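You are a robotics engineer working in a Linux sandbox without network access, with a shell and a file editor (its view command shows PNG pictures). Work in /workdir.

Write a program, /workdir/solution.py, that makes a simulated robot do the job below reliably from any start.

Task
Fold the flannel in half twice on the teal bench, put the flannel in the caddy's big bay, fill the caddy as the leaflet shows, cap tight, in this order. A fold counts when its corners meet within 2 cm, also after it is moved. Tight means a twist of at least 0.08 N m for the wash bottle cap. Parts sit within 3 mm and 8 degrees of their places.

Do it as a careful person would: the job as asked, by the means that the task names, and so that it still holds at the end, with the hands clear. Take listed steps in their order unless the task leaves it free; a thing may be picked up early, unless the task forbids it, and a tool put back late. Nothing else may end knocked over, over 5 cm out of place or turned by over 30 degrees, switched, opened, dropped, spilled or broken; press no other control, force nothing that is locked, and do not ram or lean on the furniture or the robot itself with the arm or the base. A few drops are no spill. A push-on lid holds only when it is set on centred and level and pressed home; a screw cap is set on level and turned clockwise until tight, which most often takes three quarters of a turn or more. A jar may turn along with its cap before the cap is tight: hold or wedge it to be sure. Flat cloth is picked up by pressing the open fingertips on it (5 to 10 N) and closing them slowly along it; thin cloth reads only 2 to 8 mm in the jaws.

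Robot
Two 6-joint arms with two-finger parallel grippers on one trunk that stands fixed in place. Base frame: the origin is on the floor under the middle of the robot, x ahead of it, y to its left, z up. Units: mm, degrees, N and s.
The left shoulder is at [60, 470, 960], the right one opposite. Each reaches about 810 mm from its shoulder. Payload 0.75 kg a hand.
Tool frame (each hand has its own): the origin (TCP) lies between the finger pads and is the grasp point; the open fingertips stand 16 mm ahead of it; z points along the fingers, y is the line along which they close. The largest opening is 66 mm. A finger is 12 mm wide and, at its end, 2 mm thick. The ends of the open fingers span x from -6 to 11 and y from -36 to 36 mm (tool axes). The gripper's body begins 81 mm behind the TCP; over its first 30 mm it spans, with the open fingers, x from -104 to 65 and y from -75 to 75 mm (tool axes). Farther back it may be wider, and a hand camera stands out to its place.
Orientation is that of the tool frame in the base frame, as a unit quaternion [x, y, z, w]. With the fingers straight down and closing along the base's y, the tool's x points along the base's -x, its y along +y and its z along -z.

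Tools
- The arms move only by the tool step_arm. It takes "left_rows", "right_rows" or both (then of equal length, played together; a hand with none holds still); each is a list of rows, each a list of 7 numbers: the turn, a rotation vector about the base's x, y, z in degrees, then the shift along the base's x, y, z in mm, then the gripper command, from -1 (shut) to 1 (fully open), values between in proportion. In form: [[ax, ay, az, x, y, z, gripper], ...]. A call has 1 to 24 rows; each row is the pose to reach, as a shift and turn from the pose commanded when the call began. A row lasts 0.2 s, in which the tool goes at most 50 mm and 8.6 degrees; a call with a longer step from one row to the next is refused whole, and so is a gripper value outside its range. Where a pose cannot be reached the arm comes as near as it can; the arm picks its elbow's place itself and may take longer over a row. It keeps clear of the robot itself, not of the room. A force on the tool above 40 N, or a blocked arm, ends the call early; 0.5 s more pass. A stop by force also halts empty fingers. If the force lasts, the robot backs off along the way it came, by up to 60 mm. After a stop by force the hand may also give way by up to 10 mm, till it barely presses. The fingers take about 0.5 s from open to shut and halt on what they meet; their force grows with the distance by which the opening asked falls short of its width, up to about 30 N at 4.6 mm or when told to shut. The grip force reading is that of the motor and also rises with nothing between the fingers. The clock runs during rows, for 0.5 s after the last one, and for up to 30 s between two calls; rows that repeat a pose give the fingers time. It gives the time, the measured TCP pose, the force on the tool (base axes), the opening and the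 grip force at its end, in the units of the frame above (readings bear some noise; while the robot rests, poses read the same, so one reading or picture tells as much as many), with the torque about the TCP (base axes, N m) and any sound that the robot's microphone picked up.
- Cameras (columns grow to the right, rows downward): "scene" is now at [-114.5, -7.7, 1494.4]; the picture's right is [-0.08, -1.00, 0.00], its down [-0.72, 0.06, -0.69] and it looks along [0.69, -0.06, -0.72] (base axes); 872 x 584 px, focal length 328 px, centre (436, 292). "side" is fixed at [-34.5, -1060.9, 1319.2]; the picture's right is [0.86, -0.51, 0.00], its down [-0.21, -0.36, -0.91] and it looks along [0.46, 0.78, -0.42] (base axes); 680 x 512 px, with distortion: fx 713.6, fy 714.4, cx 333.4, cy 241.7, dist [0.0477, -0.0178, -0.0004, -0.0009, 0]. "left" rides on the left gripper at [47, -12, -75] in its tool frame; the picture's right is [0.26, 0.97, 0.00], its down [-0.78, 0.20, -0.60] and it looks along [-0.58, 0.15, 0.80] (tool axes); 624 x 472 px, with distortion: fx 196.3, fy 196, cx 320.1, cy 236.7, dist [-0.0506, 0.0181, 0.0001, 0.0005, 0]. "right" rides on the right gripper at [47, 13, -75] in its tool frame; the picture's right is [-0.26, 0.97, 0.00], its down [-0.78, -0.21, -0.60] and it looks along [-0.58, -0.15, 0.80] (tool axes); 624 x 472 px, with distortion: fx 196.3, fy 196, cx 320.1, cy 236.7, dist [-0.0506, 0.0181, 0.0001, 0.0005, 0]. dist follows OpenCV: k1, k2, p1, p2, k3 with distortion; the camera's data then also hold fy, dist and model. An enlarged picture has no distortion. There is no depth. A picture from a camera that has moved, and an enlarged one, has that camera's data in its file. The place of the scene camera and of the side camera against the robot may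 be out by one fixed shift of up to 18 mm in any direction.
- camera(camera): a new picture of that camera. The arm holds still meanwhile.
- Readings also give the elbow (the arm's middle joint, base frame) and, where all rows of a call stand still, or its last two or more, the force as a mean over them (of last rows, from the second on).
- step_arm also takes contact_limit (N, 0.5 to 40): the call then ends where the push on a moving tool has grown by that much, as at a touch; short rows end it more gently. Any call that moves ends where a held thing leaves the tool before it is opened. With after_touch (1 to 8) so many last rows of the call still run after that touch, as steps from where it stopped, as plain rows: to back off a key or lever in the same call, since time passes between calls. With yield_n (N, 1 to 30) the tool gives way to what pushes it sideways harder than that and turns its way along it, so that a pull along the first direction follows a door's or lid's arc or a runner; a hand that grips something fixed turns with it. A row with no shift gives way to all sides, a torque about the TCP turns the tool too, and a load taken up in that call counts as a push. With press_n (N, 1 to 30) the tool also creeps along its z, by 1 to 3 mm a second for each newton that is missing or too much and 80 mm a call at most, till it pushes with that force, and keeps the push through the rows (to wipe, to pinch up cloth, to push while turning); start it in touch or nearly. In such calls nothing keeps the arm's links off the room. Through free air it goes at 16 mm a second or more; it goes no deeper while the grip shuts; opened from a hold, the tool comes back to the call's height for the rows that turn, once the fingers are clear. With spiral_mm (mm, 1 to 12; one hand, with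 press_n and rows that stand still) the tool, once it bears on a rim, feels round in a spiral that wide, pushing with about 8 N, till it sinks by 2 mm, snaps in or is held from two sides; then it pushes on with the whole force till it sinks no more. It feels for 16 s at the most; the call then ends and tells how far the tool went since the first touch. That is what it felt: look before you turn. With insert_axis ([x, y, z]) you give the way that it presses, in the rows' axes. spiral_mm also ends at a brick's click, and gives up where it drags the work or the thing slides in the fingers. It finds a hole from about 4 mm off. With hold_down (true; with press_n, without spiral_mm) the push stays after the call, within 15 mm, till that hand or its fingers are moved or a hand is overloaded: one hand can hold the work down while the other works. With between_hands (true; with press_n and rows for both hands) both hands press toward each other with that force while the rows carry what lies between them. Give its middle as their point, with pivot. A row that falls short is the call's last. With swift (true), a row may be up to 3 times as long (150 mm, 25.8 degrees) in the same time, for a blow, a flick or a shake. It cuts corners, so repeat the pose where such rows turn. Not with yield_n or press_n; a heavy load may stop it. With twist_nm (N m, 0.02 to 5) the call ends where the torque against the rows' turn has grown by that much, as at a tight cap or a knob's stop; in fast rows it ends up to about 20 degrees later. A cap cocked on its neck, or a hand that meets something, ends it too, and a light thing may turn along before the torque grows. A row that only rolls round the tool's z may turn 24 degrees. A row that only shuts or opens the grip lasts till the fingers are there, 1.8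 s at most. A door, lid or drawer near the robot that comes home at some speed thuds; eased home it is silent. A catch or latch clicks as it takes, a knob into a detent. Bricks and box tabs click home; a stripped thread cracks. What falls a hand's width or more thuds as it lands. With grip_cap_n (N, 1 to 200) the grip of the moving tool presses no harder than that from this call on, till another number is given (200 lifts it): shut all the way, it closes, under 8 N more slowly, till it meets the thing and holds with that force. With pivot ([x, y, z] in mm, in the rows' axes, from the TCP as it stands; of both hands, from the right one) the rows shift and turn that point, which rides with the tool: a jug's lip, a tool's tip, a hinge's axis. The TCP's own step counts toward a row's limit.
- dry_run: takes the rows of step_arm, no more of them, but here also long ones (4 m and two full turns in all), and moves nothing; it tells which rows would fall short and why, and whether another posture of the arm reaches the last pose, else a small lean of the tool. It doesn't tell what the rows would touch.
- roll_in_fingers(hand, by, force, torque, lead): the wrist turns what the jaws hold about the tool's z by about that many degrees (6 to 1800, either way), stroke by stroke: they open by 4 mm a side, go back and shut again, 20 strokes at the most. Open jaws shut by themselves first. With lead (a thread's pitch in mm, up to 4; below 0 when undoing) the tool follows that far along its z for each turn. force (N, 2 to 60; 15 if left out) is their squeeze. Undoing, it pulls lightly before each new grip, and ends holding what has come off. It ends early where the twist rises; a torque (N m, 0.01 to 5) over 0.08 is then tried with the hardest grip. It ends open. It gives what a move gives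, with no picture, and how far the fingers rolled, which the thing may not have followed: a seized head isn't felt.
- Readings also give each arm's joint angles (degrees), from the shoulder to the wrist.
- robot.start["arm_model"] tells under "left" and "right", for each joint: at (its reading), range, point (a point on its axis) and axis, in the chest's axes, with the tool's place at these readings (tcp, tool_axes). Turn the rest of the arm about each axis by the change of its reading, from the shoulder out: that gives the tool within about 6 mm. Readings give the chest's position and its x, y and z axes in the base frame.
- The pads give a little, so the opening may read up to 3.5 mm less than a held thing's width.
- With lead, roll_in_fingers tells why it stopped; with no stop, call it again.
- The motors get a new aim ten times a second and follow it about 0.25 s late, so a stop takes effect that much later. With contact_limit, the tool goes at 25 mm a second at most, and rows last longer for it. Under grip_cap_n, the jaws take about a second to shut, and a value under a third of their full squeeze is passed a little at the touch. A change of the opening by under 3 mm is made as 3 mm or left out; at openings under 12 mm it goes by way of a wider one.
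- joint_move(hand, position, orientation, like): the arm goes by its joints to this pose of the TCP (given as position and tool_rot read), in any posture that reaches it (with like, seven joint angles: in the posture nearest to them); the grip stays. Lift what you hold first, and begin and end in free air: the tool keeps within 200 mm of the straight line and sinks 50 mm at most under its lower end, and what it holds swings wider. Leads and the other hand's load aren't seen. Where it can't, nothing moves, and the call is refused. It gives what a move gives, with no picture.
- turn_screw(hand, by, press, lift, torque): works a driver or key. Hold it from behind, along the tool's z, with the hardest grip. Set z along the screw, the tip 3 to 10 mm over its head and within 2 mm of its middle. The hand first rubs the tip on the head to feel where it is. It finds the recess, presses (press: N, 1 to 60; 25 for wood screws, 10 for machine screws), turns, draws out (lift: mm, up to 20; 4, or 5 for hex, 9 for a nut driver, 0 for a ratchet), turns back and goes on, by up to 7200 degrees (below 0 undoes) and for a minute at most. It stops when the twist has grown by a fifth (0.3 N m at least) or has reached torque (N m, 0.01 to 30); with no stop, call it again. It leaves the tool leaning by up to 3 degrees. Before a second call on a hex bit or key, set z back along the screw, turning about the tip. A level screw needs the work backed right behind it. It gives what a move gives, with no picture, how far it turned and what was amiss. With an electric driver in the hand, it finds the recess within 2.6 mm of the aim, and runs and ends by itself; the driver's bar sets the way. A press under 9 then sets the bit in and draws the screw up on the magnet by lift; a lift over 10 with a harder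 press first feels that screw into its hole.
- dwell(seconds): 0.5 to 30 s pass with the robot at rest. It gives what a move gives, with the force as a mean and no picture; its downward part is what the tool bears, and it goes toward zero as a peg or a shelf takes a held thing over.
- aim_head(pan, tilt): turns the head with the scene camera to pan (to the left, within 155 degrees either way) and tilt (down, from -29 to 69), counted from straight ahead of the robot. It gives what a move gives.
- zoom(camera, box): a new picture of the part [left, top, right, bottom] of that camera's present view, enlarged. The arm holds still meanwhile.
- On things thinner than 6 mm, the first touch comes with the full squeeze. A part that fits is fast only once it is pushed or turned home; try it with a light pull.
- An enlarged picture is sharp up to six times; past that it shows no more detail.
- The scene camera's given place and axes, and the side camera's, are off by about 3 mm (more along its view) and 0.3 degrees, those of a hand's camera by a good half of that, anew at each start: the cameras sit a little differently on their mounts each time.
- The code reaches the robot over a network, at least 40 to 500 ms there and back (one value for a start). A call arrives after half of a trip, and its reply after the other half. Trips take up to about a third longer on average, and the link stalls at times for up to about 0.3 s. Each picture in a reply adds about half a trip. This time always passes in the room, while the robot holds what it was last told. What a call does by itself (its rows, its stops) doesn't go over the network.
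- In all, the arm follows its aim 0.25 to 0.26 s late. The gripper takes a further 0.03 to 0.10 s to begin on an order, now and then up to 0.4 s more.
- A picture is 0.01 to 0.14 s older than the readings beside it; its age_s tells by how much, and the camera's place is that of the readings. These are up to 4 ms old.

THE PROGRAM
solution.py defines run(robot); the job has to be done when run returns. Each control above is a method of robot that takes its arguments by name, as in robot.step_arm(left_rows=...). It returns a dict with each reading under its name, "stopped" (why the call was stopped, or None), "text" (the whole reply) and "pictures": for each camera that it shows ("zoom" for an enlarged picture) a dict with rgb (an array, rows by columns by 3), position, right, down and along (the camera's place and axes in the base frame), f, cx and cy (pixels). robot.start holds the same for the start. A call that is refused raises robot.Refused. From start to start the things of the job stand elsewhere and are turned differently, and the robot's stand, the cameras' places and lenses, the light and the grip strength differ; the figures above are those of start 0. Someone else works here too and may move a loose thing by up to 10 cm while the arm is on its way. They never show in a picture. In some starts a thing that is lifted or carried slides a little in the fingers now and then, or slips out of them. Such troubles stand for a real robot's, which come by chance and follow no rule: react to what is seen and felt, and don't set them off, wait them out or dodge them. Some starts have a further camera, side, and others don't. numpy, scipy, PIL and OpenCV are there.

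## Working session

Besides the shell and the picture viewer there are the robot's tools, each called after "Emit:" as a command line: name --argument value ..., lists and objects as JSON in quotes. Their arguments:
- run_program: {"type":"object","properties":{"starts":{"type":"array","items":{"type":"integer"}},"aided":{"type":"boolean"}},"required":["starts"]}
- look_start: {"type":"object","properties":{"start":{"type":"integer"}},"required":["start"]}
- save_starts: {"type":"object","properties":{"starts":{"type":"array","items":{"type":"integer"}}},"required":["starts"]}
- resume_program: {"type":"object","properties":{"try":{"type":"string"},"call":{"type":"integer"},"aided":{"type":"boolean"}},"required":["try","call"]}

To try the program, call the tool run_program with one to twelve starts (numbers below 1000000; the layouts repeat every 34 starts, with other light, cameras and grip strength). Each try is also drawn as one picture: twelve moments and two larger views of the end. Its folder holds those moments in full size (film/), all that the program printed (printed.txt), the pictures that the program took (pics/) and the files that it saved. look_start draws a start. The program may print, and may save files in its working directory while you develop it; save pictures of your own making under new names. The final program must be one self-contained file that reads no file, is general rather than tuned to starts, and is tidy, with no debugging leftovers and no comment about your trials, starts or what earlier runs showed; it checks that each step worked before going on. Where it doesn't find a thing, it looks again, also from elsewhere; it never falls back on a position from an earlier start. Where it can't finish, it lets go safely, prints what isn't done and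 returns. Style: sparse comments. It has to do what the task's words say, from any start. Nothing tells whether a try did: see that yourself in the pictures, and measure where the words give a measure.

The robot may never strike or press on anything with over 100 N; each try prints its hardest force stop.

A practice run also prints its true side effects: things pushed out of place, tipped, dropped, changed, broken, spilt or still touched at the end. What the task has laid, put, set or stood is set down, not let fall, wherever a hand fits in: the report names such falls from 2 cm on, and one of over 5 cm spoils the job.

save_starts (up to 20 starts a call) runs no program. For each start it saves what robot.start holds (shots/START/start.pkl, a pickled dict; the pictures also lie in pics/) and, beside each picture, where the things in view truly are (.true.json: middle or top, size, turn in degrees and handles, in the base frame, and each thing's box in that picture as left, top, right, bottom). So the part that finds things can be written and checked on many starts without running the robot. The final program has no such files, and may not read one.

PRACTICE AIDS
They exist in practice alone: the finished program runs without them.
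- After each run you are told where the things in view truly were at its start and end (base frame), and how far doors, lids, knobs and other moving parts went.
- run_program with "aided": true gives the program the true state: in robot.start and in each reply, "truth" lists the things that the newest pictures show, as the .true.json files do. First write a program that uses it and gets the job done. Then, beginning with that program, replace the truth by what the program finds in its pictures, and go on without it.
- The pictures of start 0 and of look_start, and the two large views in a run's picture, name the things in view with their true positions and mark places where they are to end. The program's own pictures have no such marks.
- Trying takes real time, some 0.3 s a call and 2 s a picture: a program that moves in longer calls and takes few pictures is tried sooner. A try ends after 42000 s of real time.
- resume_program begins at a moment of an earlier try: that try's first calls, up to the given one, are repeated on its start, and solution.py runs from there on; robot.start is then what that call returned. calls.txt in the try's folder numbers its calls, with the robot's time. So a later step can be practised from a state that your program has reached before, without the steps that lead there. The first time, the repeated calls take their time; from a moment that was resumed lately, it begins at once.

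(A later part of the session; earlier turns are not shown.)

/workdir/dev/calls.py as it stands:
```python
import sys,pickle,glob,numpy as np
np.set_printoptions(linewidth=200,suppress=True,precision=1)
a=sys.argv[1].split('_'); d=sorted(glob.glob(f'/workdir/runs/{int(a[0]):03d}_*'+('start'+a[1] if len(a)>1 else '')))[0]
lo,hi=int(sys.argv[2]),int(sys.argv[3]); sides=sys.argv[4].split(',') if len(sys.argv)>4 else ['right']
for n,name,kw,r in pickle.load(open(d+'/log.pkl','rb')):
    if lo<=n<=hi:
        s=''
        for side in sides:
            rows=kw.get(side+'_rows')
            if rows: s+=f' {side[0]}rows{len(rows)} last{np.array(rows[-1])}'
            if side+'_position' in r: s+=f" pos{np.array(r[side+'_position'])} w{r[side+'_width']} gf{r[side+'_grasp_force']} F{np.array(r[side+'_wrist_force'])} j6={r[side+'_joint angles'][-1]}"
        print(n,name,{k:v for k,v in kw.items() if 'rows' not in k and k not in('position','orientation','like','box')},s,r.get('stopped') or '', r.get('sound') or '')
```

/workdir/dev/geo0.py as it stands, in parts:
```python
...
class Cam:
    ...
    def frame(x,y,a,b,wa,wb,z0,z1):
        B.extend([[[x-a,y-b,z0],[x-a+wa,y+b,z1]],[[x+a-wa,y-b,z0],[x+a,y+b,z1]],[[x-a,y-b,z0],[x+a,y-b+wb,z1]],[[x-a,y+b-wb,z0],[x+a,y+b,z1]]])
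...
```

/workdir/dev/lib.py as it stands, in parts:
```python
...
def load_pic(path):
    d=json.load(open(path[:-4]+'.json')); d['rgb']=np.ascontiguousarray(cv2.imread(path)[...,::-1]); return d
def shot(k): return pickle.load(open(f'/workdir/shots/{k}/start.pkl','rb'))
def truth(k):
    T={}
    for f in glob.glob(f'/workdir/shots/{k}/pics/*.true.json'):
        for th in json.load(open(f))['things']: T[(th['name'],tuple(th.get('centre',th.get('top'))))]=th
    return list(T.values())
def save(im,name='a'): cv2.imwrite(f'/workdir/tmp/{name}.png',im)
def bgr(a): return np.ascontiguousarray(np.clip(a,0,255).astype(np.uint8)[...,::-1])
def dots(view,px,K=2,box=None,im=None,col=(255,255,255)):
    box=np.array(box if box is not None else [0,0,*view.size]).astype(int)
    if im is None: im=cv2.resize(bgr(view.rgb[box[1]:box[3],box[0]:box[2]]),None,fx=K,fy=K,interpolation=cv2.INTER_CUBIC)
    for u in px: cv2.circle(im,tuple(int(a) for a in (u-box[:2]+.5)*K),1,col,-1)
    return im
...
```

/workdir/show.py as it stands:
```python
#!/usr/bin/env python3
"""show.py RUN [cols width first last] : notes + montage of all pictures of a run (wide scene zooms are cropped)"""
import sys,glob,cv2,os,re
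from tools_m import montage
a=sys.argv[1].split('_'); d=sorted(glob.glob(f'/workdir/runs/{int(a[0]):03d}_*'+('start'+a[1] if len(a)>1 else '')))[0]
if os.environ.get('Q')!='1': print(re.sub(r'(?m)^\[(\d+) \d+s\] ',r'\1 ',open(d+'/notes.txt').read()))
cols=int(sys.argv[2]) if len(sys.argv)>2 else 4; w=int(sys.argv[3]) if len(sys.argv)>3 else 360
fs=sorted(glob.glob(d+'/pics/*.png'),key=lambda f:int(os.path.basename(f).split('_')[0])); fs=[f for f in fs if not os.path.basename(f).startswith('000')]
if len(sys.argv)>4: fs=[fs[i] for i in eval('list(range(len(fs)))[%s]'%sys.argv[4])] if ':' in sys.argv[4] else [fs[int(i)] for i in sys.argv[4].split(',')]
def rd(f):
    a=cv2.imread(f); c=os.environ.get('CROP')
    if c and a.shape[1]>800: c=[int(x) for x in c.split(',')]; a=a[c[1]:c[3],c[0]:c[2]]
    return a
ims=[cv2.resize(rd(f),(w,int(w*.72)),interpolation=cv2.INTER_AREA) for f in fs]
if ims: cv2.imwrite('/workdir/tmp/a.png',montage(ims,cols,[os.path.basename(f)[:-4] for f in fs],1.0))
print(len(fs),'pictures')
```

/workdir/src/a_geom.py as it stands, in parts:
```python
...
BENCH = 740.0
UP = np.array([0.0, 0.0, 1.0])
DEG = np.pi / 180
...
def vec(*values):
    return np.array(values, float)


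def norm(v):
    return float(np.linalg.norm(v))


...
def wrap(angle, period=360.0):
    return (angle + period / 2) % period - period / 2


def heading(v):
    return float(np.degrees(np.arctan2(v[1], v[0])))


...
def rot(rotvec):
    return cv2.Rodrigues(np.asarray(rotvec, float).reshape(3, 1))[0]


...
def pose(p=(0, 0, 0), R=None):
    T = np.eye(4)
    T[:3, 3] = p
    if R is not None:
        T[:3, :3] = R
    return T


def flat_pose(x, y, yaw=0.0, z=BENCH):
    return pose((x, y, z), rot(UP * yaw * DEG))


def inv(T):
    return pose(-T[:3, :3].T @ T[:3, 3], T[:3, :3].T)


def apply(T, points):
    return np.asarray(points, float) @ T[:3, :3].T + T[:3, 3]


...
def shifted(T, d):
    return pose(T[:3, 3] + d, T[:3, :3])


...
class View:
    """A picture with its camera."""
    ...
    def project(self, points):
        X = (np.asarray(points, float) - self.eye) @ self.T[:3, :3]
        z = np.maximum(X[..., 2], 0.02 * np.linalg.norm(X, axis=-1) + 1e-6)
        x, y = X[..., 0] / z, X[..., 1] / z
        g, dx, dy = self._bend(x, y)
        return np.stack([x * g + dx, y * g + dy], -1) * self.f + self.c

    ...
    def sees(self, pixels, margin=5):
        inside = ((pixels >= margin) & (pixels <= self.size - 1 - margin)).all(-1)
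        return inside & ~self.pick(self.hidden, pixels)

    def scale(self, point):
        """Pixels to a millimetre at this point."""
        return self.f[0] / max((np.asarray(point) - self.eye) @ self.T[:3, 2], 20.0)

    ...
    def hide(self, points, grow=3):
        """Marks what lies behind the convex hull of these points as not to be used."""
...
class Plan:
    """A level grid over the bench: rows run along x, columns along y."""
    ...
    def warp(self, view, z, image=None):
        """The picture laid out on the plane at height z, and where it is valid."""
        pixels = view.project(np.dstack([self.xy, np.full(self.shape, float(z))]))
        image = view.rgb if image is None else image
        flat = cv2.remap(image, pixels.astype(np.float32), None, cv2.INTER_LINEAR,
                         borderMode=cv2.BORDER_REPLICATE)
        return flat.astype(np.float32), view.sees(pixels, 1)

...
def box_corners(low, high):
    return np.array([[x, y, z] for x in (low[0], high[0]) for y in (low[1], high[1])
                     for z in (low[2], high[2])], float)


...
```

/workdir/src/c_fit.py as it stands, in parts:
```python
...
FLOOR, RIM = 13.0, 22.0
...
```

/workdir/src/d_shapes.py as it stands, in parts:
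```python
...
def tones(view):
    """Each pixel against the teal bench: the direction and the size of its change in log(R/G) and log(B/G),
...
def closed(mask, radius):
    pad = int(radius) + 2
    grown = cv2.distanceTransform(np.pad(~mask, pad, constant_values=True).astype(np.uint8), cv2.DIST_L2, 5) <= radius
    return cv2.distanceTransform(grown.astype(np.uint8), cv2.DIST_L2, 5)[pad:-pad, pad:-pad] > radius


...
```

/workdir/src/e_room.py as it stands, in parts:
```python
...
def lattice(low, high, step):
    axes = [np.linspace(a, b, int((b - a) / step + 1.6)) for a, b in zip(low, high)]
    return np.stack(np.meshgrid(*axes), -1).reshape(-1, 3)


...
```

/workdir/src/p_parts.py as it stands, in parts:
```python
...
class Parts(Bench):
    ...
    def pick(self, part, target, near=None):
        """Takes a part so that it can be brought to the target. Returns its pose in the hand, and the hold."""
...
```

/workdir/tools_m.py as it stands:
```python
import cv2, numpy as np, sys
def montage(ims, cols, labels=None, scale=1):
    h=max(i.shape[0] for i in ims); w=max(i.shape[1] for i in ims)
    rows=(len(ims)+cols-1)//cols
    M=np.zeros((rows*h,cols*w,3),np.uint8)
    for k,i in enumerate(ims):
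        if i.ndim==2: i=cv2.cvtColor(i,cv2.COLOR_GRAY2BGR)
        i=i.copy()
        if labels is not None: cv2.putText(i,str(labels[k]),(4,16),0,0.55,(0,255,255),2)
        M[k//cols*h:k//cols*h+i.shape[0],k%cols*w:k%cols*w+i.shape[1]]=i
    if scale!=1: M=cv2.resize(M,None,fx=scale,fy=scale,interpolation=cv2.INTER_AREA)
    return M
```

View /workdir/tmp/a.png

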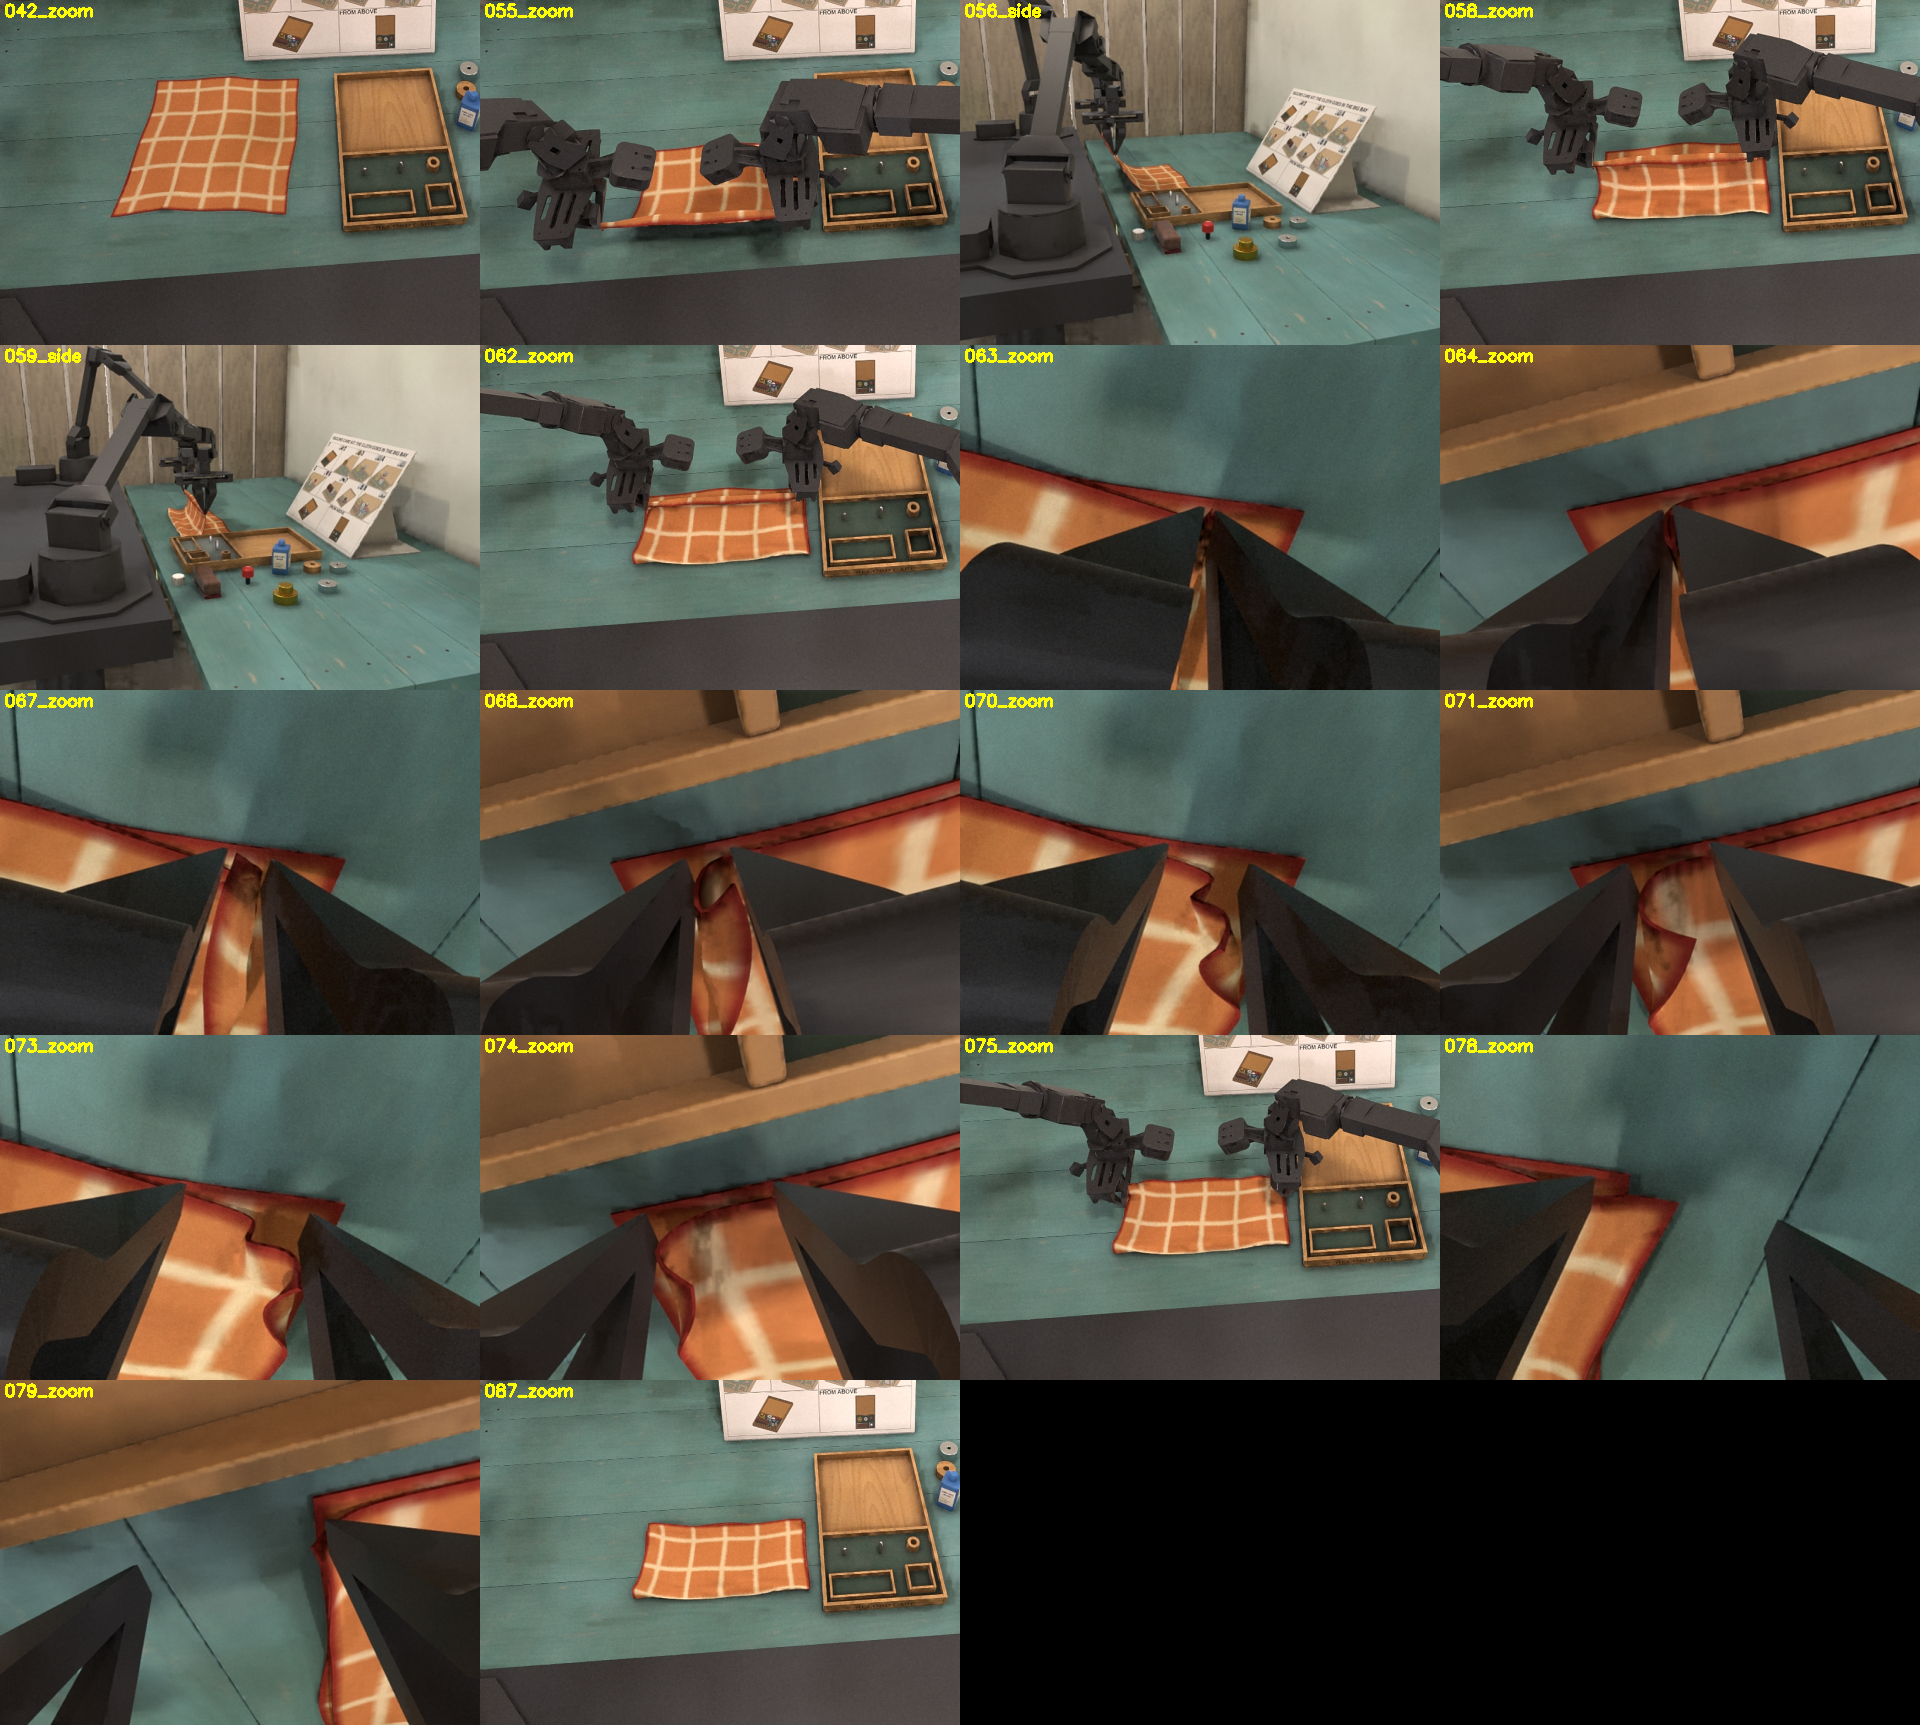

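```bash
cd /workdir && ./show.py 23 5 380 | cut -c1-200; cd dev; python3 - <<'EOF'
from lib import *
for k in range(34):
    T=truth(k); c=np.array([t for t in T if t['name']=='record care caddy'][0]['centre'])
    f=[t for t in T if t['name']=='flannel']
    if not f: print(k,'none'); continue
    P=np.array(f[0]['own_corners'])[:,:2]; m=P.mean(0)
    o=sorted(P,key=lambda p:wrap(heading(p-m)-90-45)%360 if False else (heading(p-m)-90)%360)  # near-left, near-right, far-right, far-left
    o=np.array(o); print(k,c[:2].astype(int),o.astype(int).tolist(),'yaw %.0f'%heading(o[2]+o[3]-o[0]-o[1]),'Rreach %.0f'%norm(o[1]-(60,-470)), 'sides',[int(norm(o[i]-o[i-1])) for i in range(4)])
EOF
```

```text
85 cloth [[564, -9, 7], [272, -13, 17], [269, -19, 1], [564, 6, 2]] top 18.00 open 0.50
85 [[269.35 -19.01 741.  ]
 [564.35  -9.01 747.  ]
 [549.35 134.99 745.  ]
 [252.35 124.99 753.  ]]
88 dip 3.91 4.23
89 press [('left', '-1.4 3.5 1.4 f 7.2'), ('right', '-2.7 5.6 2.7 f 5.3')]
90 press [('left', '-1.5 3.5 0.1 f 10.9'), ('right', '-2.8 5.6 0.1 f 11.0')]
90 dip 4.36 4.27
95 dip 3.94 4.72
96 shut [('left', 4.1, 5.1), ('right', 7.4, 11.2)]
97 tour None 3.10 4.10 [266.54 111.46  37.82] [278.59   1.32  37.43]
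100 tour None 3.10 4.10 [238.13 131.59 119.51] [236.5   20.52 118.49]
101 cloth [[443, -23, 15], [234, 8, 128], [235, 7, 121], [442, -19, 1]] top 140.00 open 0.39
102 tour None 3.10 4.10 [359.15 105.49  71.7 ] [357.27  -5.67  70.88]
103 cloth [[447, -23, 15], [355, -18, 80], [356, -19, 73], [445, -17, 2]] top 92.00 open 0.27
104 tour None 3.10 4.10 [411.28 106.98  16.33] [408.02  -4.33  14.92]
104 CHECKPOINT over
109 tour None 50.00 50.00 [464.32 110.12  14.07] [463.61  -7.58  13.36]
110 tour None 50.00 50.00 [464.79 110.33  80.16] [464.35  -7.64  80.39]
115 cloth [[451, -23, 8], [439, -9, 23], [434, -6, 22], [446, -16, 1]] top 32.00 open 0.27
115 CHECKPOINT fold2
115 END wall 151.53 cpu 0.92

13 pictures
0 [435 -70] [[231, 368], [333, 84], [621, 180], [519, 465]] yaw 19 Rreach 618 sides [303, 301, 303, 302]
1 [435 -20] [[309, 461], [306, 159], [610, 150], [613, 453]] yaw -2 Rreach 675 sides [304, 302, 304, 303]
2 [ 435 -120] [[301, 303], [347, 6], [647, 44], [602, 343]] yaw 7 Rreach 556 sides [303, 300, 302, 302]
3 [485 -70] [[360, 440], [314, 141], [613, 89], [659, 388]] yaw -10 Rreach 662 sides [303, 302, 303, 302]
4 [485 -70] [[383, 433], [345, 134], [646, 89], [684, 389]] yaw -8 Rreach 668 sides [304, 301, 304, 302]
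5 [ 535 -170] [[325, 294], [388, -1], [686, 56], [624, 352]] yaw 11 Rreach 572 sides [304, 301, 303, 302]
6 [485 -70] [[321, 427], [351, 127], [654, 151], [623, 452]] yaw 5 Rreach 664 sides [303, 301, 303, 302]
7 [385 -70] [[246, 423], [245, 121], [549, 115], [549, 417]] yaw -1 Rreach 619 sides [303, 302, 304, 302]
8 [ 485 -170] [[279, 246], [364, -44], [657, 36], [572, 326]] yaw 15 Rreach 523 sides [303, 302, 303, 302]
9 [ 435 -120] [[327, 381], [310, 80], [613, 57], [630, 358]] yaw -4 Rreach 604 sides [303, 301, 303, 301]
10 [ 435 -120] [[281, 398], [250, 98], [552, 60], [583, 361]] yaw -7 Rreach 599 sides [304, 301, 304, 302]
11 [485 -70] [[358, 441], [315, 143], [615, 93], [658, 392]] yaw -9 Rreach 664 sides [303, 301, 304, 302]
12 [435 -20] [[228, 450], [269, 151], [571, 186], [529, 486]] yaw 7 Rreach 655 sides [303, 301, 304, 302]
13 [385 -70] [[224, 346], [281, 50], [580, 100], [523, 397]] yaw 10 Rreach 565 sides [303, 301, 303, 302]
14 [ 435 -170] [[253, 264], [375, -12], [655, 105], [534, 381]] yaw 23 Rreach 556 sides [304, 301, 303, 301]
15 [435 -20] [[254, 497], [261, 195], [565, 197], [557, 499]] yaw 0 Rreach 695 sides [303, 302, 304, 302]
16 [ 485 -170] [[378, 339], [333, 40], [633, -12], [678, 287]] yaw -10 Rreach 578 sides [304, 302, 304, 302]
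17 [ 435 -120] [[316, 427], [298, 126], [600, 101], [619, 403]] yaw -5 Rreach 642 sides [303, 301, 303, 302]
18 [ 435 -120] [[274, 366], [258, 65], [561, 42], [577, 344]] yaw -4 Rreach 570 sides [303, 301, 303, 302]
19 [ 435 -120] [[233, 310], [306, 17], [602, 84], [529, 377]] yaw 13 Rreach 546 sides [303, 301, 303, 301]
20 [485 -70] [[349, 423], [344, 121], [647, 109], [653, 411]] yaw -2 Rreach 656 sides [304, 302, 303, 302]
21 [435 -20] [[260, 433], [321, 137], [620, 193], [559, 489]] yaw 11 Rreach 661 sides [304, 302, 304, 302]
22 [435 -20] [[275, 479], [329, 183], [629, 231], [575, 528]] yaw 9 Rreach 706 sides [303, 300, 303, 301]
23 [ 435 -120] [[289, 303], [327, 4], [629, 35], [591, 335]] yaw 6 Rreach 544 sides [303, 301, 303, 302]
24 [385 -70] [[210, 385], [301, 98], [592, 184], [501, 472]] yaw 17 Rreach 617 sides [303, 301, 303, 302]
25 [ 485 -170] [[385, 338], [351, 38], [652, -3], [686, 297]] yaw -8 Rreach 585 sides [303, 301, 303, 301]
26 [435 -20] [[334, 488], [333, 186], [637, 180], [637, 482]] yaw -1 Rreach 711 sides [303, 302, 304, 302]
27 [ 485 -120] [[309, 382], [356, 84], [657, 126], [610, 424]] yaw 8 Rreach 628 sides [303, 301, 303, 301]
28 [ 485 -170] [[315, 249], [357, -50], [658, -14], [617, 285]] yaw 7 Rreach 514 sides [304, 301, 303, 301]
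29 [485 -70] [[400, 491], [312, 202], [600, 107], [689, 396]] yaw -18 Rreach 718 sides [304, 302, 303, 302]
30 [ 435 -120] [[252, 368], [329, 76], [624, 148], [547, 440]] yaw 14 Rreach 609 sides [303, 301, 303, 301]
31 [ 435 -120] [[295, 353], [330, 53], [633, 82], [598, 382]] yaw 5 Rreach 589 sides [304, 302, 304, 302]
32 [ 435 -120] [[242, 321], [350, 39], [636, 141], [528, 424]] yaw 20 Rreach 586 sides [303, 301, 303, 302]
33 [435 -20] [[298, 426], [304, 124], [608, 124], [602, 426]] yaw 0 Rreach 642 sides [304, 302, 304, 302]
```

View /workdir/tmp/a.png

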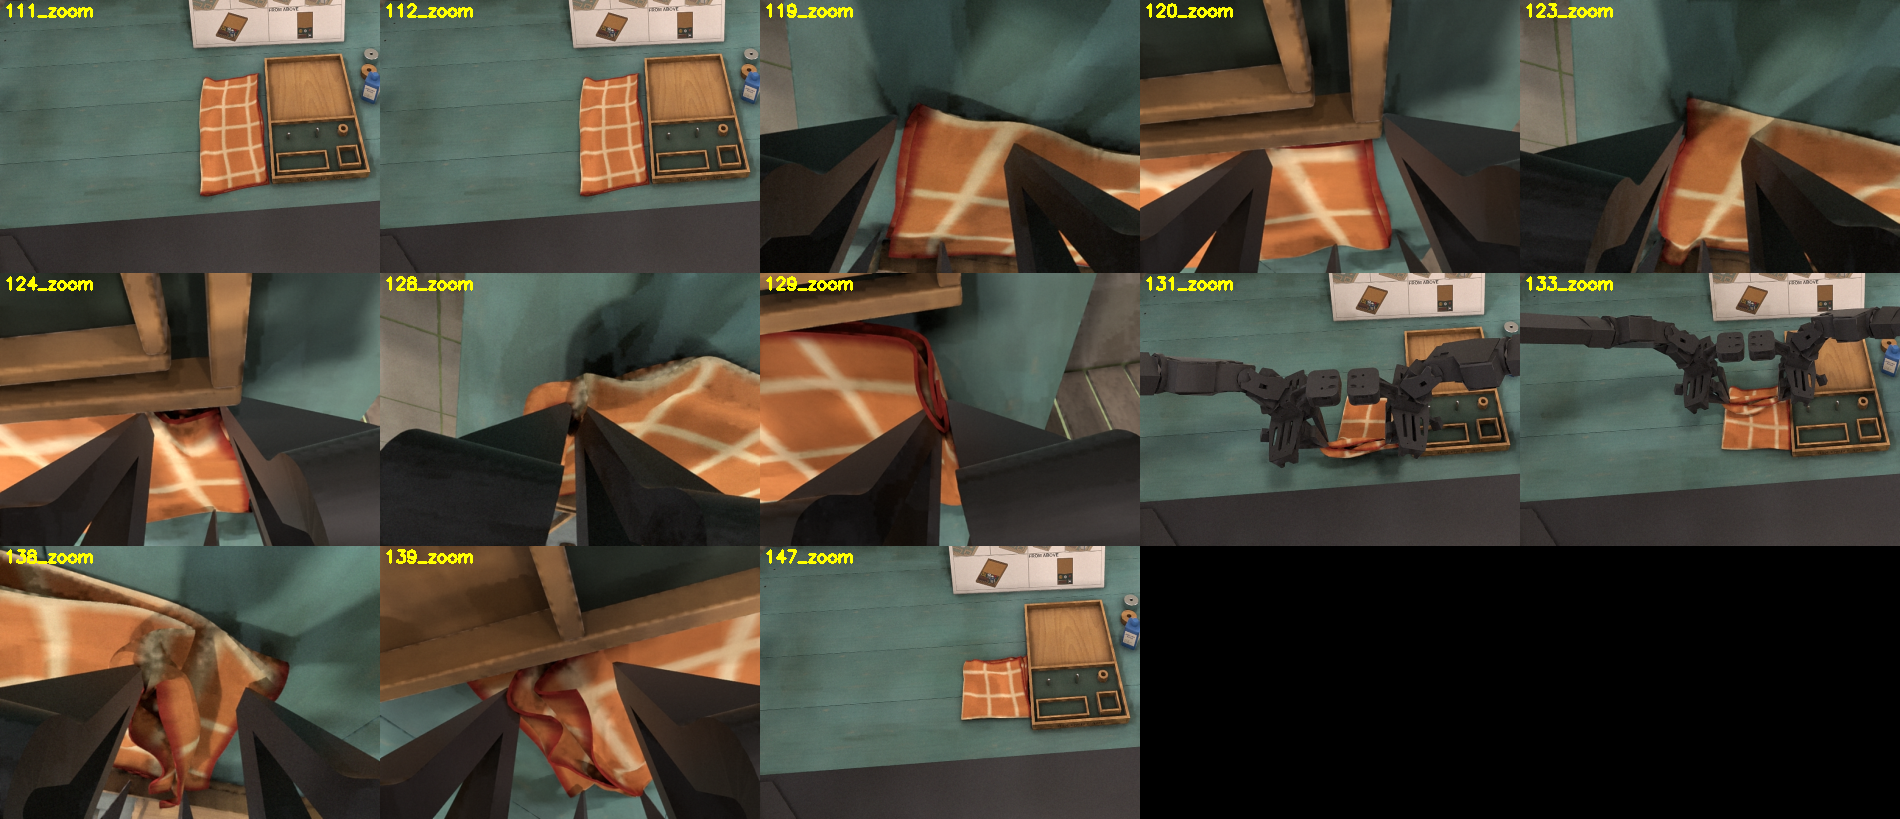

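```bash
cd /workdir && for r in 24 25 26; do grep -E "cloth|run |shut|CHECK|STOP" runs/0${r}_start9/notes.txt | cut -c1-200; echo; done; python3 - <<'EOF'
import cv2,glob
from tools_m import montage
import json
fs=[]
for r in (24,25,26):
    for f in sorted(glob.glob(f'runs/0{r}_start9/pics/*.png')):
        j=json.load(open(f[:-4]+'.json'))
        if '000' not in f and j['position'][2]>1200: fs.append(f)
fs=fs[5:]
ims=[]
for f in fs:
    a=cv2.imread(f)
    if a.shape[1]>800: a=a[40:440,340:872]
    ims.append(cv2.resize(a,(380,285),interpolation=cv2.INTER_AREA))
cv2.imwrite('tmp/a.png',montage(ims,5,[f[5:8]+f[-13:-4] for f in fs],1.0))
EOF
```

```text
[116 215s] cloth [[451, -23, 8], [439, -9, 23], [434, -6, 22], [446, -16, 1]] top 32.00 open 0.27
[122 224s] cloth [[452, -22, 2], [452, -10, 3], [442, -5, 3], [447, -14, 1]] top 32.00 open 0.27
[125 227s] cloth [[454, -23, 1], [449, -11, 15], [440, -7, 14], [447, -15, 1]] top 32.00 open 0.27
[128 231s] cloth [[454, -22, 4], [448, -9, 14], [441, -7, 9], [447, -14, 1]] top 32.00 open 0.27
[131 234s] cloth [[454, -23, 1], [449, -11, 14], [439, -7, 14], [447, -14, 1]] top 31.00 open 0.27
[131 234s] CHECKPOINT patted
[137 244s] shut [('right', 3.4, 18.4)]
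[141 247s] cloth [[430, -22, 1], [426, -9, 14], [412, -6, 14], [423, -13, 1]] top 74.00 open 0.21
[143 251s] cloth [[434, 28, 40], [441, 40, 51], [446, 38, 67], [429, 36, 47]] top 219.00 open 0.12
[146 256s] cloth [[578, -150, 9], [584, -139, 9], [590, -138, 22], [564, -143, 9]] top 175.00 open 0.12
[148 261s] cloth [[577, -165, 9], [570, -174, 21], [559, -178, 17], [565, -150, 11]] top 52.00 open 0.20
[154 276s] cloth [[578, -165, 9], [572, -173, 22], [563, -178, 16], [565, -149, 11]] top 52.00 open 0.21
[154 276s] CHECKPOINT bay

[132 234s] cloth [[454, -23, 1], [449, -11, 14], [439, -7, 14], [447, -14, 1]] top 31.00 open 0.27
[138 253s] shut [('left', 11.7, 22.4), ('right', 6.3, 5.7)]
[139 255s] run None 4.30 4.90 [323.25 111.22  41.1 ] [322.96  -3.73  41.3 ] 154.98
[142 255s] cloth [[435, -23, 1], [428, -14, 14], [416, -18, 14], [428, -17, 1]] top 72.00 open 0.20
[143 262s] run None 4.30 4.90 [546.04 -19.21 167.35] [ 545.79 -132.56  169.45] 141.12
[144 262s] cloth [[565, -169, 51], [570, -153, 59], [574, -155, 74], [558, -153, 50]] top 199.00 open 0.08
[146 268s] run None 4.30 4.90 [432.09 -19.21  32.12] [ 432.72 -133.74   30.52] 154.82
[147 268s] cloth [[543, -173, 9], [540, -155, 22], [529, -158, 22], [539, -154, 10]] top 61.00 open 0.22
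[150 273s] run None 40.30 39.80 [429.88 -18.02  90.53] [ 429.71 -135.5    90.96] 155.14
[153 279s] cloth [[544, -173, 9], [541, -155, 22], [530, -158, 22], [540, -154, 10]] top 48.00 open 0.25
[153 279s] CHECKPOINT laid
[161 295s] cloth [[566, -199, 9], [564, -181, 21], [552, -185, 21], [562, -180, 10]] top 36.00 open 0.27
[161 295s] CHECKPOINT bay

[31 55s] CHECKPOINT cal
```

View /workdir/tmp/a.png

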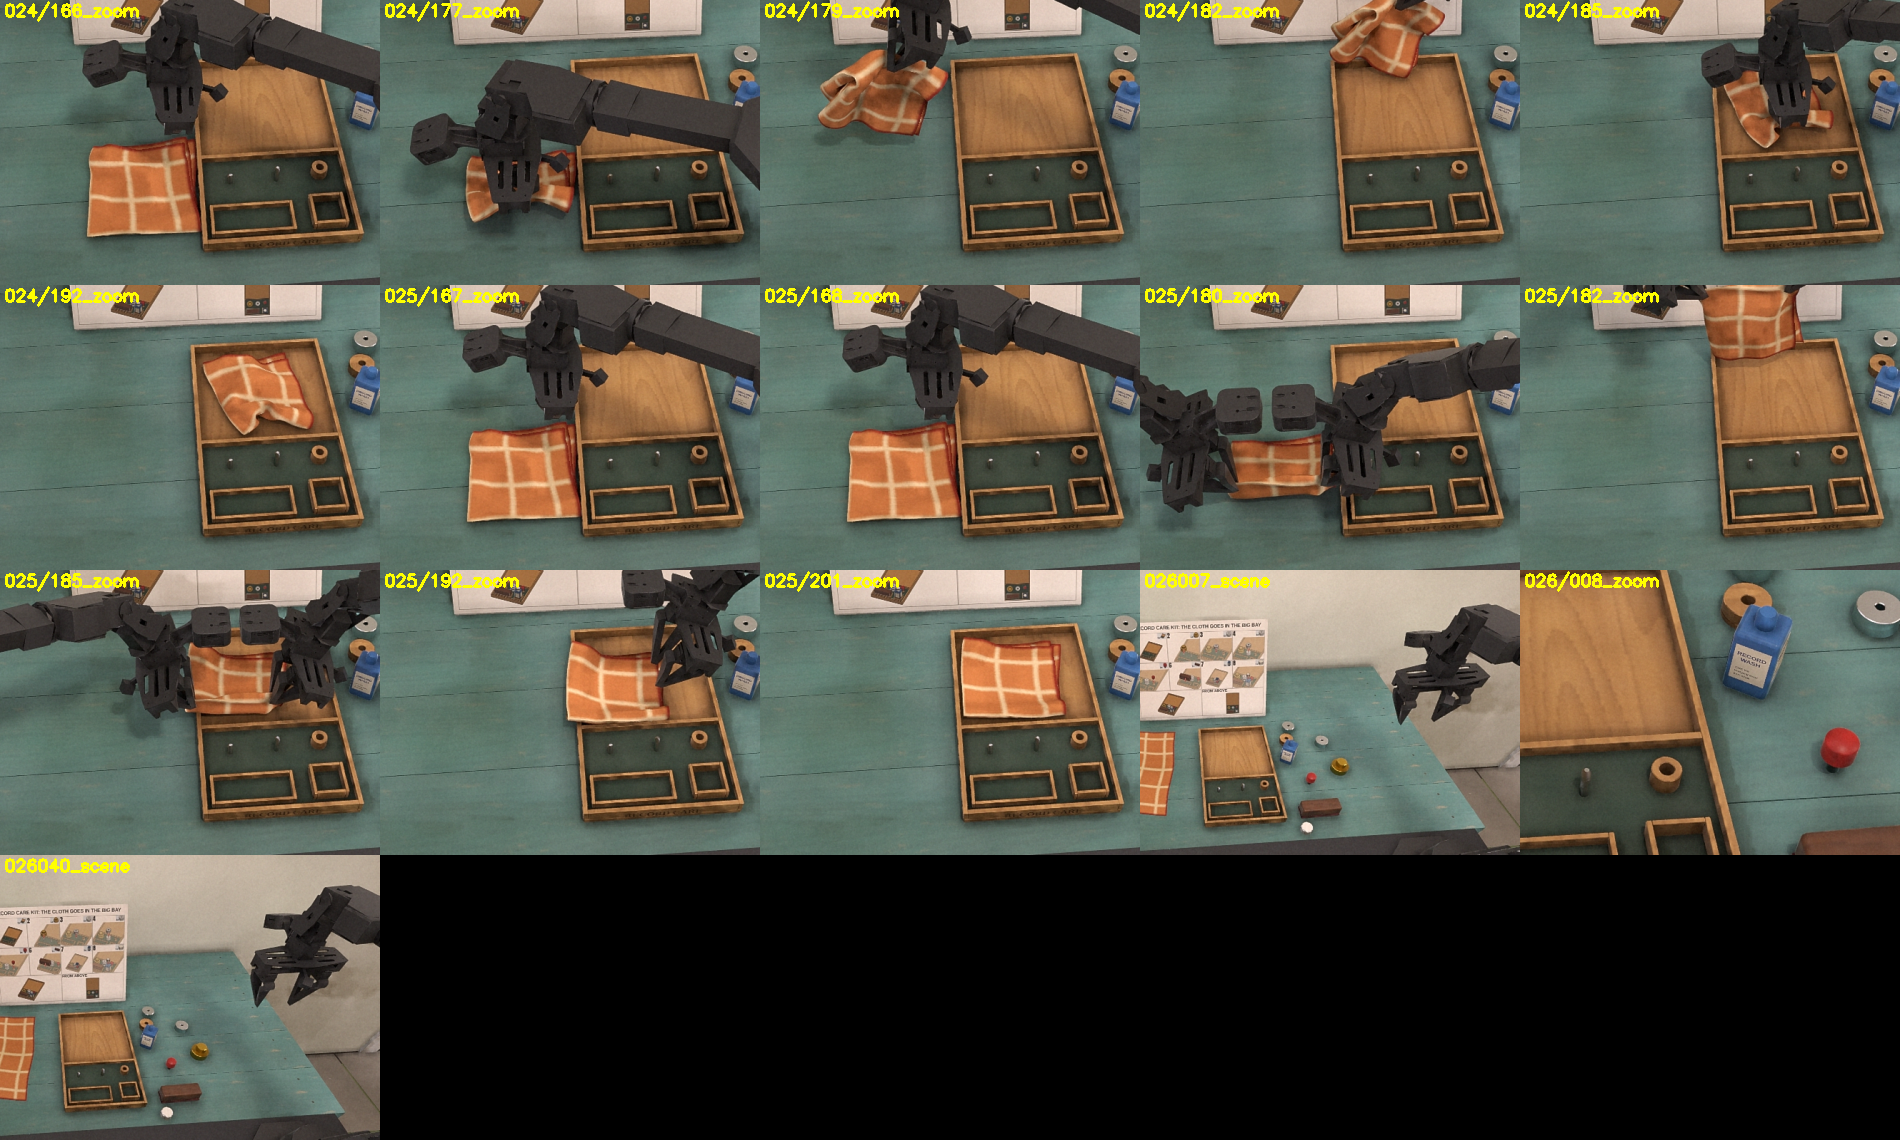

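```bash
cd /workdir && grep -H STOP runs/01[3-9]*/notes.txt runs/02[0-5]*/notes.txt | cut -c1-260; python3 dev/calls.py 25 132 140 left,right | cut -c1-330; cd dev; python3 - <<'EOF'
from lib import *
ims=[]
for k in (18,30,1,33):
    s=shot(k); v=View(s['pictures']['scene']); T=truth(k)
    f=[t for t in T if t['name']=='flannel'][0]; P=np.array(f['own_corners'])
    level=np.log(cv2.GaussianBlur(v.rgb.astype(np.float32),(0,0),.5)+12)
    a,b,l=tones(v); rg=b*np.cos(a*DEG); bg=b*np.sin(a*DEG)
    px=v.project(P.mean(0)+(P[None]-P.mean(0))[0]*.8); m=np.zeros(rg.shape,np.uint8); cv2.fillConvexPoly(m,cv2.convexHull(px.astype(np.int32)),1)
    print(k,[np.percentile(x[m>0],[2,25,50,75,90,98]).round(2) for x in (rg,bg,l)])
EOF
```

```text
runs/014_start9/notes.txt:[103 152s] STOP stopped in row 4 (left hand): the held thing left the tool; the commanded pose is now the measured one
runs/015_start9/notes.txt:[100 143s] STOP stopped in row 4 (left hand): the held thing left the tool; the commanded pose is now the measured one
runs/015_start9/notes.txt:[113 158s] STOP stopped in row 1 (left hand): the held thing left the tool; the commanded pose is now the measured one
132 zoom {'camera': 'scene'}   
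133 step_arm {}  pos[ 329.4  461.1 1044.8] w50.0 gf0.1 F[ 1.7  0.6 -0.8] j6=5.7 rrows6 last[  18.3   -0.5   -0.9 -105.9  -10.3  -16.7    0.4] pos[322.2  -2.3 815. ] w46.1 gf0.0 F[ 5.2  6.5 -3. ] j6=-51.8  
134 step_arm {}  lrows18 last[ -22.3  -17.1  -92.4  -13.  -346.7 -238.2    0.4] pos[314.1 122.4 805.9] w46.1 gf0.1 F[-3.3  3.6  2.5] j6=-73.2 pos[321.4  -2.2 815.8] w46.1 gf0.1 F[ 3.9  5.4 -2. ] j6=-51.8  
135 step_arm {}  lrows6 last[ -0.3  -3.4  -0.2  -4.2   0.4 -38.4   0.4] pos[313.4 118.7 770.6] w46.1 gf0.0 F[ 0.6 -0.2  3.6] j6=-82.5 rrows6 last[ -1.7  -3.4  -0.2  -2.   -4.  -52.1   0.4] pos[321.9  -3.9 777.9] w46.1 gf0.1 F[ 0.9 -0.1  2.1] j6=-53.0  
136 step_arm {}  lrows4 last[ -0.6  -0.2  -0.1   2.1  -3.4 -15.4   0.4] pos[313.4 117.6 756.5] w46.1 gf0.4 F[-2.9  5.7  9.6] j6=-88.9 rrows4 last[  0.4  -0.1  -0.3   1.9   2.8 -17.    0.4] pos[322.1  -2.9 762. ] w46.1 gf0.1 F[-3.5 -5.7  7.3] j6=-54.8  
137 step_arm {}  lrows1 last[ 0.3  0.3 -0.  -2.2  2.2 -2.6  0.4] pos[313.6 117.4 756.4] w46.1 gf0.2 F[-3.   4.7 11.6] j6=-89.2 rrows1 last[-0.2  0.1 -0.  -0.7 -1.1 -2.8  0.4] pos[322.8  -1.5 761.9] w46.1 gf0.1 F[-1.2 -3.1  7. ] j6=-55.4  
138 step_arm {}  lrows3 last[ 0.  0.  0.  0.  0.  0. -1.] pos[315.2 114.9 756.8] w11.7 gf22.4 F[0.9 1.1 9.5] j6=-90.5 rrows3 last[ 0.  0.  0.  0.  0.  0. -1.] pos[325.2   0.5 762.9] w6.3 gf5.7 F[1.4 1.4 8.2] j6=-55.8  
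139 step_arm {}  lrows5 last[-0.1  3.   0.9 18.6  1.4 56.6 -1. ] pos[321.6 120.4 796.1] w4.3 gf5.1 F[-0.1 -0.4 -5.5] j6=-75.8 rrows5 last[ 1.5  3.5 -0.3 16.4  1.1 64.5 -1. ] pos[328.6  -2.9 803.8] w4.9 gf22.8 F[ 0.6  1.8 -3.7] j6=-54.4  
140 zoom {'camera': 'left'}   
18 [array([0.41, 0.5 , 0.66, 0.71, 0.72, 0.72]), array([-0.49, -0.45, -0.42, -0.28, -0.23, -0.21]), array([-0.21, -0.09, -0.03,  0.2 ,  0.33,  0.39])]
30 [array([0.39, 0.51, 0.7 , 0.72, 0.73, 0.73]), array([-0.47, -0.45, -0.43, -0.28, -0.22, -0.2 ]), array([-0.23, -0.09, -0.01,  0.2 ,  0.4 ,  0.47])]
1 [array([0.4 , 0.49, 0.68, 0.72, 0.72, 0.73]), array([-0.46, -0.44, -0.41, -0.26, -0.22, -0.19]), array([-0.32, -0.16, -0.04,  0.15,  0.32,  0.43])]
33 [array([0.34, 0.48, 0.67, 0.71, 0.72, 0.73]), array([-0.47, -0.45, -0.42, -0.27, -0.22, -0.2 ]), array([-0.23, -0.08, -0.01,  0.21,  0.36,  0.43])]
```

```bash
cd /workdir && cat > src/f_flannel.py <<'EOF'
# ---------------------------------------------------------------- seeing the flannel

HALF = 151.5
SQUARE = np.array([[-1, 1, 0], [-1, -1, 0], [1, -1, 0], [1, 1, 0]], float)


def redness(view):
    way, strength, _ = tones(view)
    return strength * np.cos(way * DEG)


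def cream(view, near):
    """How much each pixel looks like one of the flannel's cream lines."""
    way, _, light = tones(view)
    red, ridge = redness(view), light - cv2.GaussianBlur(light, (0, 0), 7 * view.scale(near))
    return (np.clip(np.minimum(red - 0.24, 0.66 - red) / 0.08, 0, 1) * np.clip(ridge / 0.12, 0, 1)
            * (way < -12) * ~view.hidden).astype(np.float32)


def flannel_points(view, low, high, height, least=0.45, step=1.0):
    """The points of the bench's plan that the flannel covers within these bounds."""
    plan = Plan(low, high, step)
    red, valid = plan.warp(view, BENCH + height, redness(view))
    labels, count = ndimage.label(closed(ndimage.binary_opening((red > least) & valid), 7 / step))
    sizes = np.bincount(labels.ravel())[1:]
    points = plan.xy[labels == sizes.argmax() + 1] if count else np.zeros((0, 2))
    return np.c_[points, np.full(len(points), BENCH)]


class Outline:
    """The flannel's outline: its pose, half sizes, and corners from near left round by near right."""

    def __init__(self, points, yaw=0.0):
        middle, size, turn = cv2.minAreaRect(points[:, :2].astype(np.float32))
        self.T = flat_pose(*middle, yaw + wrap(turn - yaw, 90))
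        local = apply(inv(self.T), points)
        self.half = np.ptp(local, axis=0) / 2
        self.corners = points[(local @ SQUARE.T).argmax(0)]
        near_left, near_right, far_right, far_left = self.corners
        way = far_left + far_right - near_left - near_right + np.cross(near_left + far_left - near_right - far_right, UP)
        self.T = flat_pose(*self.corners.mean(0)[:2], heading(way))

    @property
    def yaw(self):
        return heading(self.T[:3, 0])

    def measures(self, along, across, within):
        return np.abs(2 * self.half[:2] - (along, across)).max() < within


def corner_in(view, guess, ahead, inward, height):
    """Where the near edge and a side edge meet, going by their first centimetres; None if that does not show."""
    points = flannel_points(view, guess - 70, guess + 70, height, step=0.7)
    if len(points) < 1000:
        return None
    a, b = points @ ahead, points @ inward
    tip = (a + b).argmin()
    near, side = a[np.abs(b - b[tip] - 14) < 6].min(), b[np.abs(a - a[tip] - 18) < 10].min()
    corner = ahead * near + inward * side + UP * BENCH
    beside = corner + UP * height + np.array([14 * inward - 4 * ahead, 18 * ahead - 4 * inward])
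    return corner if norm(corner - guess) < 30 and view.sees(view.project(beside)).all() else None


class Pattern:
    """The open flannel's corners and cream lines in its own frame. They show where a layer lies, either side up."""

    def __init__(self, view, outline):
        plan = Plan(outline.corners.min(0), outline.corners.max(0), 2.5)
        lines = plan.xy[plan.warp(view, BENCH + 2, cream(view, outline.T[:3, 3]))[0] > 0.6]
        self.corners = apply(inv(outline.T), outline.corners)
        self.lines = apply(inv(outline.T), np.c_[lines, np.full(len(lines), BENCH)])

    def find(self, view, guess, low, high, reach=22.0):
        """The pose, near guess, of the flat patch between these bounds, and how much of its lines shows there."""
        patch = self.lines[((self.lines[:, :2] > low) & (self.lines[:, :2] < high)).all(1)]
        points = apply(guess, patch[::len(patch) // 400 + 1])
        middle = points.mean(0)
        like = cv2.GaussianBlur(cream(view, middle), (0, 0), 1.5 * view.scale(middle))
        best, step = np.zeros(3), vec(reach, reach, 8 * DEG)
        for count in (6, 2, 2, 2, 2):
            step = step / count
            draws = best + lattice((-count,) * 3, (count,) * 3, 1) * step
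            turned = (points - middle)[:, :2] @ (1, 1j) * np.exp(1j * draws[:, 2:]) + draws[:, :2] @ [[1], [1j]]
            pixels = view.project(middle + np.stack([turned.real, turned.imag, np.zeros(turned.shape)], -1))
            scores = (view.pick(like, pixels) * view.sees(pixels, 0)).mean(1)
            best = draws[scores.argmax()]
        return pose(middle + np.r_[best[:2], 0], rot(UP * best[2])) @ pose(-middle) @ guess, float(scores.max())
EOF
cat > dev/fl0.py <<'EOF'
from lib import *
d=glob.glob('/workdir/runs/018_*')[0]
V={n:View(load_pic(f'{d}/pics/{n}.png')) for n in ('042_zoom','055_zoom','058_zoom','062_zoom','087_zoom')}
def pts(v,h=2):
    v=copy.copy(v); v.hide(apply(flat_pose(435,-120),box_corners((-175,-110,0),(175,112,RIM))),2)
    return flannel_points(v,(150,-200),(750,600),h)
t=time.time(); o=Outline(pts(V['042_zoom'])); print(o.corners,o.half,o.yaw,time.time()-t)
P=Pattern(V['042_zoom'],o); print(len(P.lines),P.corners)
ims=[]
def show(n,guess,lo,hi):
    v=V[n]; t=time.time(); T,s=P.find(v,guess,lo,hi); print(n,s,apply(T,P.corners)[:,:2].round().tolist(),time.time()-t)
    patch=P.lines[((P.lines[:,:2]>lo)&(P.lines[:,:2]<hi)).all(1)]
    ims.append(dots(v,np.r_[v.project(apply(T,patch[::4])),v.project(apply(T,P.corners))],1,col=(255,0,0))[100:450,150:700])
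ims.append(bgr(np.dstack([cream(V['062_zoom'],vec(400,100,740))*255]*3))[100:450,150:700])
show('042_zoom',shifted(o.T,vec(10,10,2)),(-200,-200),(200,200))
B=flat_pose(300,150,0,742); F=pose(R=rot((0,np.pi,0)))
show('055_zoom',B,(50,-200),(200,200)); show('058_zoom',B,(80,-200),(200,200))
show('062_zoom',shifted(B,4*UP)@F,(-85,-200),(-15,200)); show('087_zoom',shifted(B,4*UP)@F,(-135,-200),(-15,200))
save(montage(ims,3,['']*len(ims),1.0))
EOF
cd dev && python3 fl0.py
```

```text
[[329. 376. 740.]
 [312.  75. 740.]
 [615.  51. 740.]
 [633. 352. 740.]] [158.88 155.     0.  ] -3.9272950218907927 0.14601945877075195
3500 [[-154.04  152.31    0.  ]
 [-150.39 -149.15    0.  ]
 [ 153.54 -152.34    0.  ]
 [ 150.89  149.18    0.  ]]
042_zoom 0.8559280037879944 [[329.0, 376.0], [312.0, 75.0], [615.0, 51.0], [633.0, 352.0]] 0.18695330619812012
055_zoom 0.4506741464138031 [[151.0, 311.0], [149.0, 10.0], [453.0, 1.0], [456.0, 302.0]] 0.12500953674316406
058_zoom 0.46207237243652344 [[106.0, 291.0], [132.0, -9.0], [435.0, 10.0], [411.0, 310.0]] 0.10752105712890625
062_zoom 0.8190617561340332 [[470.0, 303.0], [458.0, 2.0], [155.0, 7.0], [165.0, 308.0]] 0.13877081871032715
087_zoom 0.8107408881187439 [[469.0, 303.0], [457.0, 2.0], [153.0, 7.0], [164.0, 308.0]] 0.13234353065490723
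```

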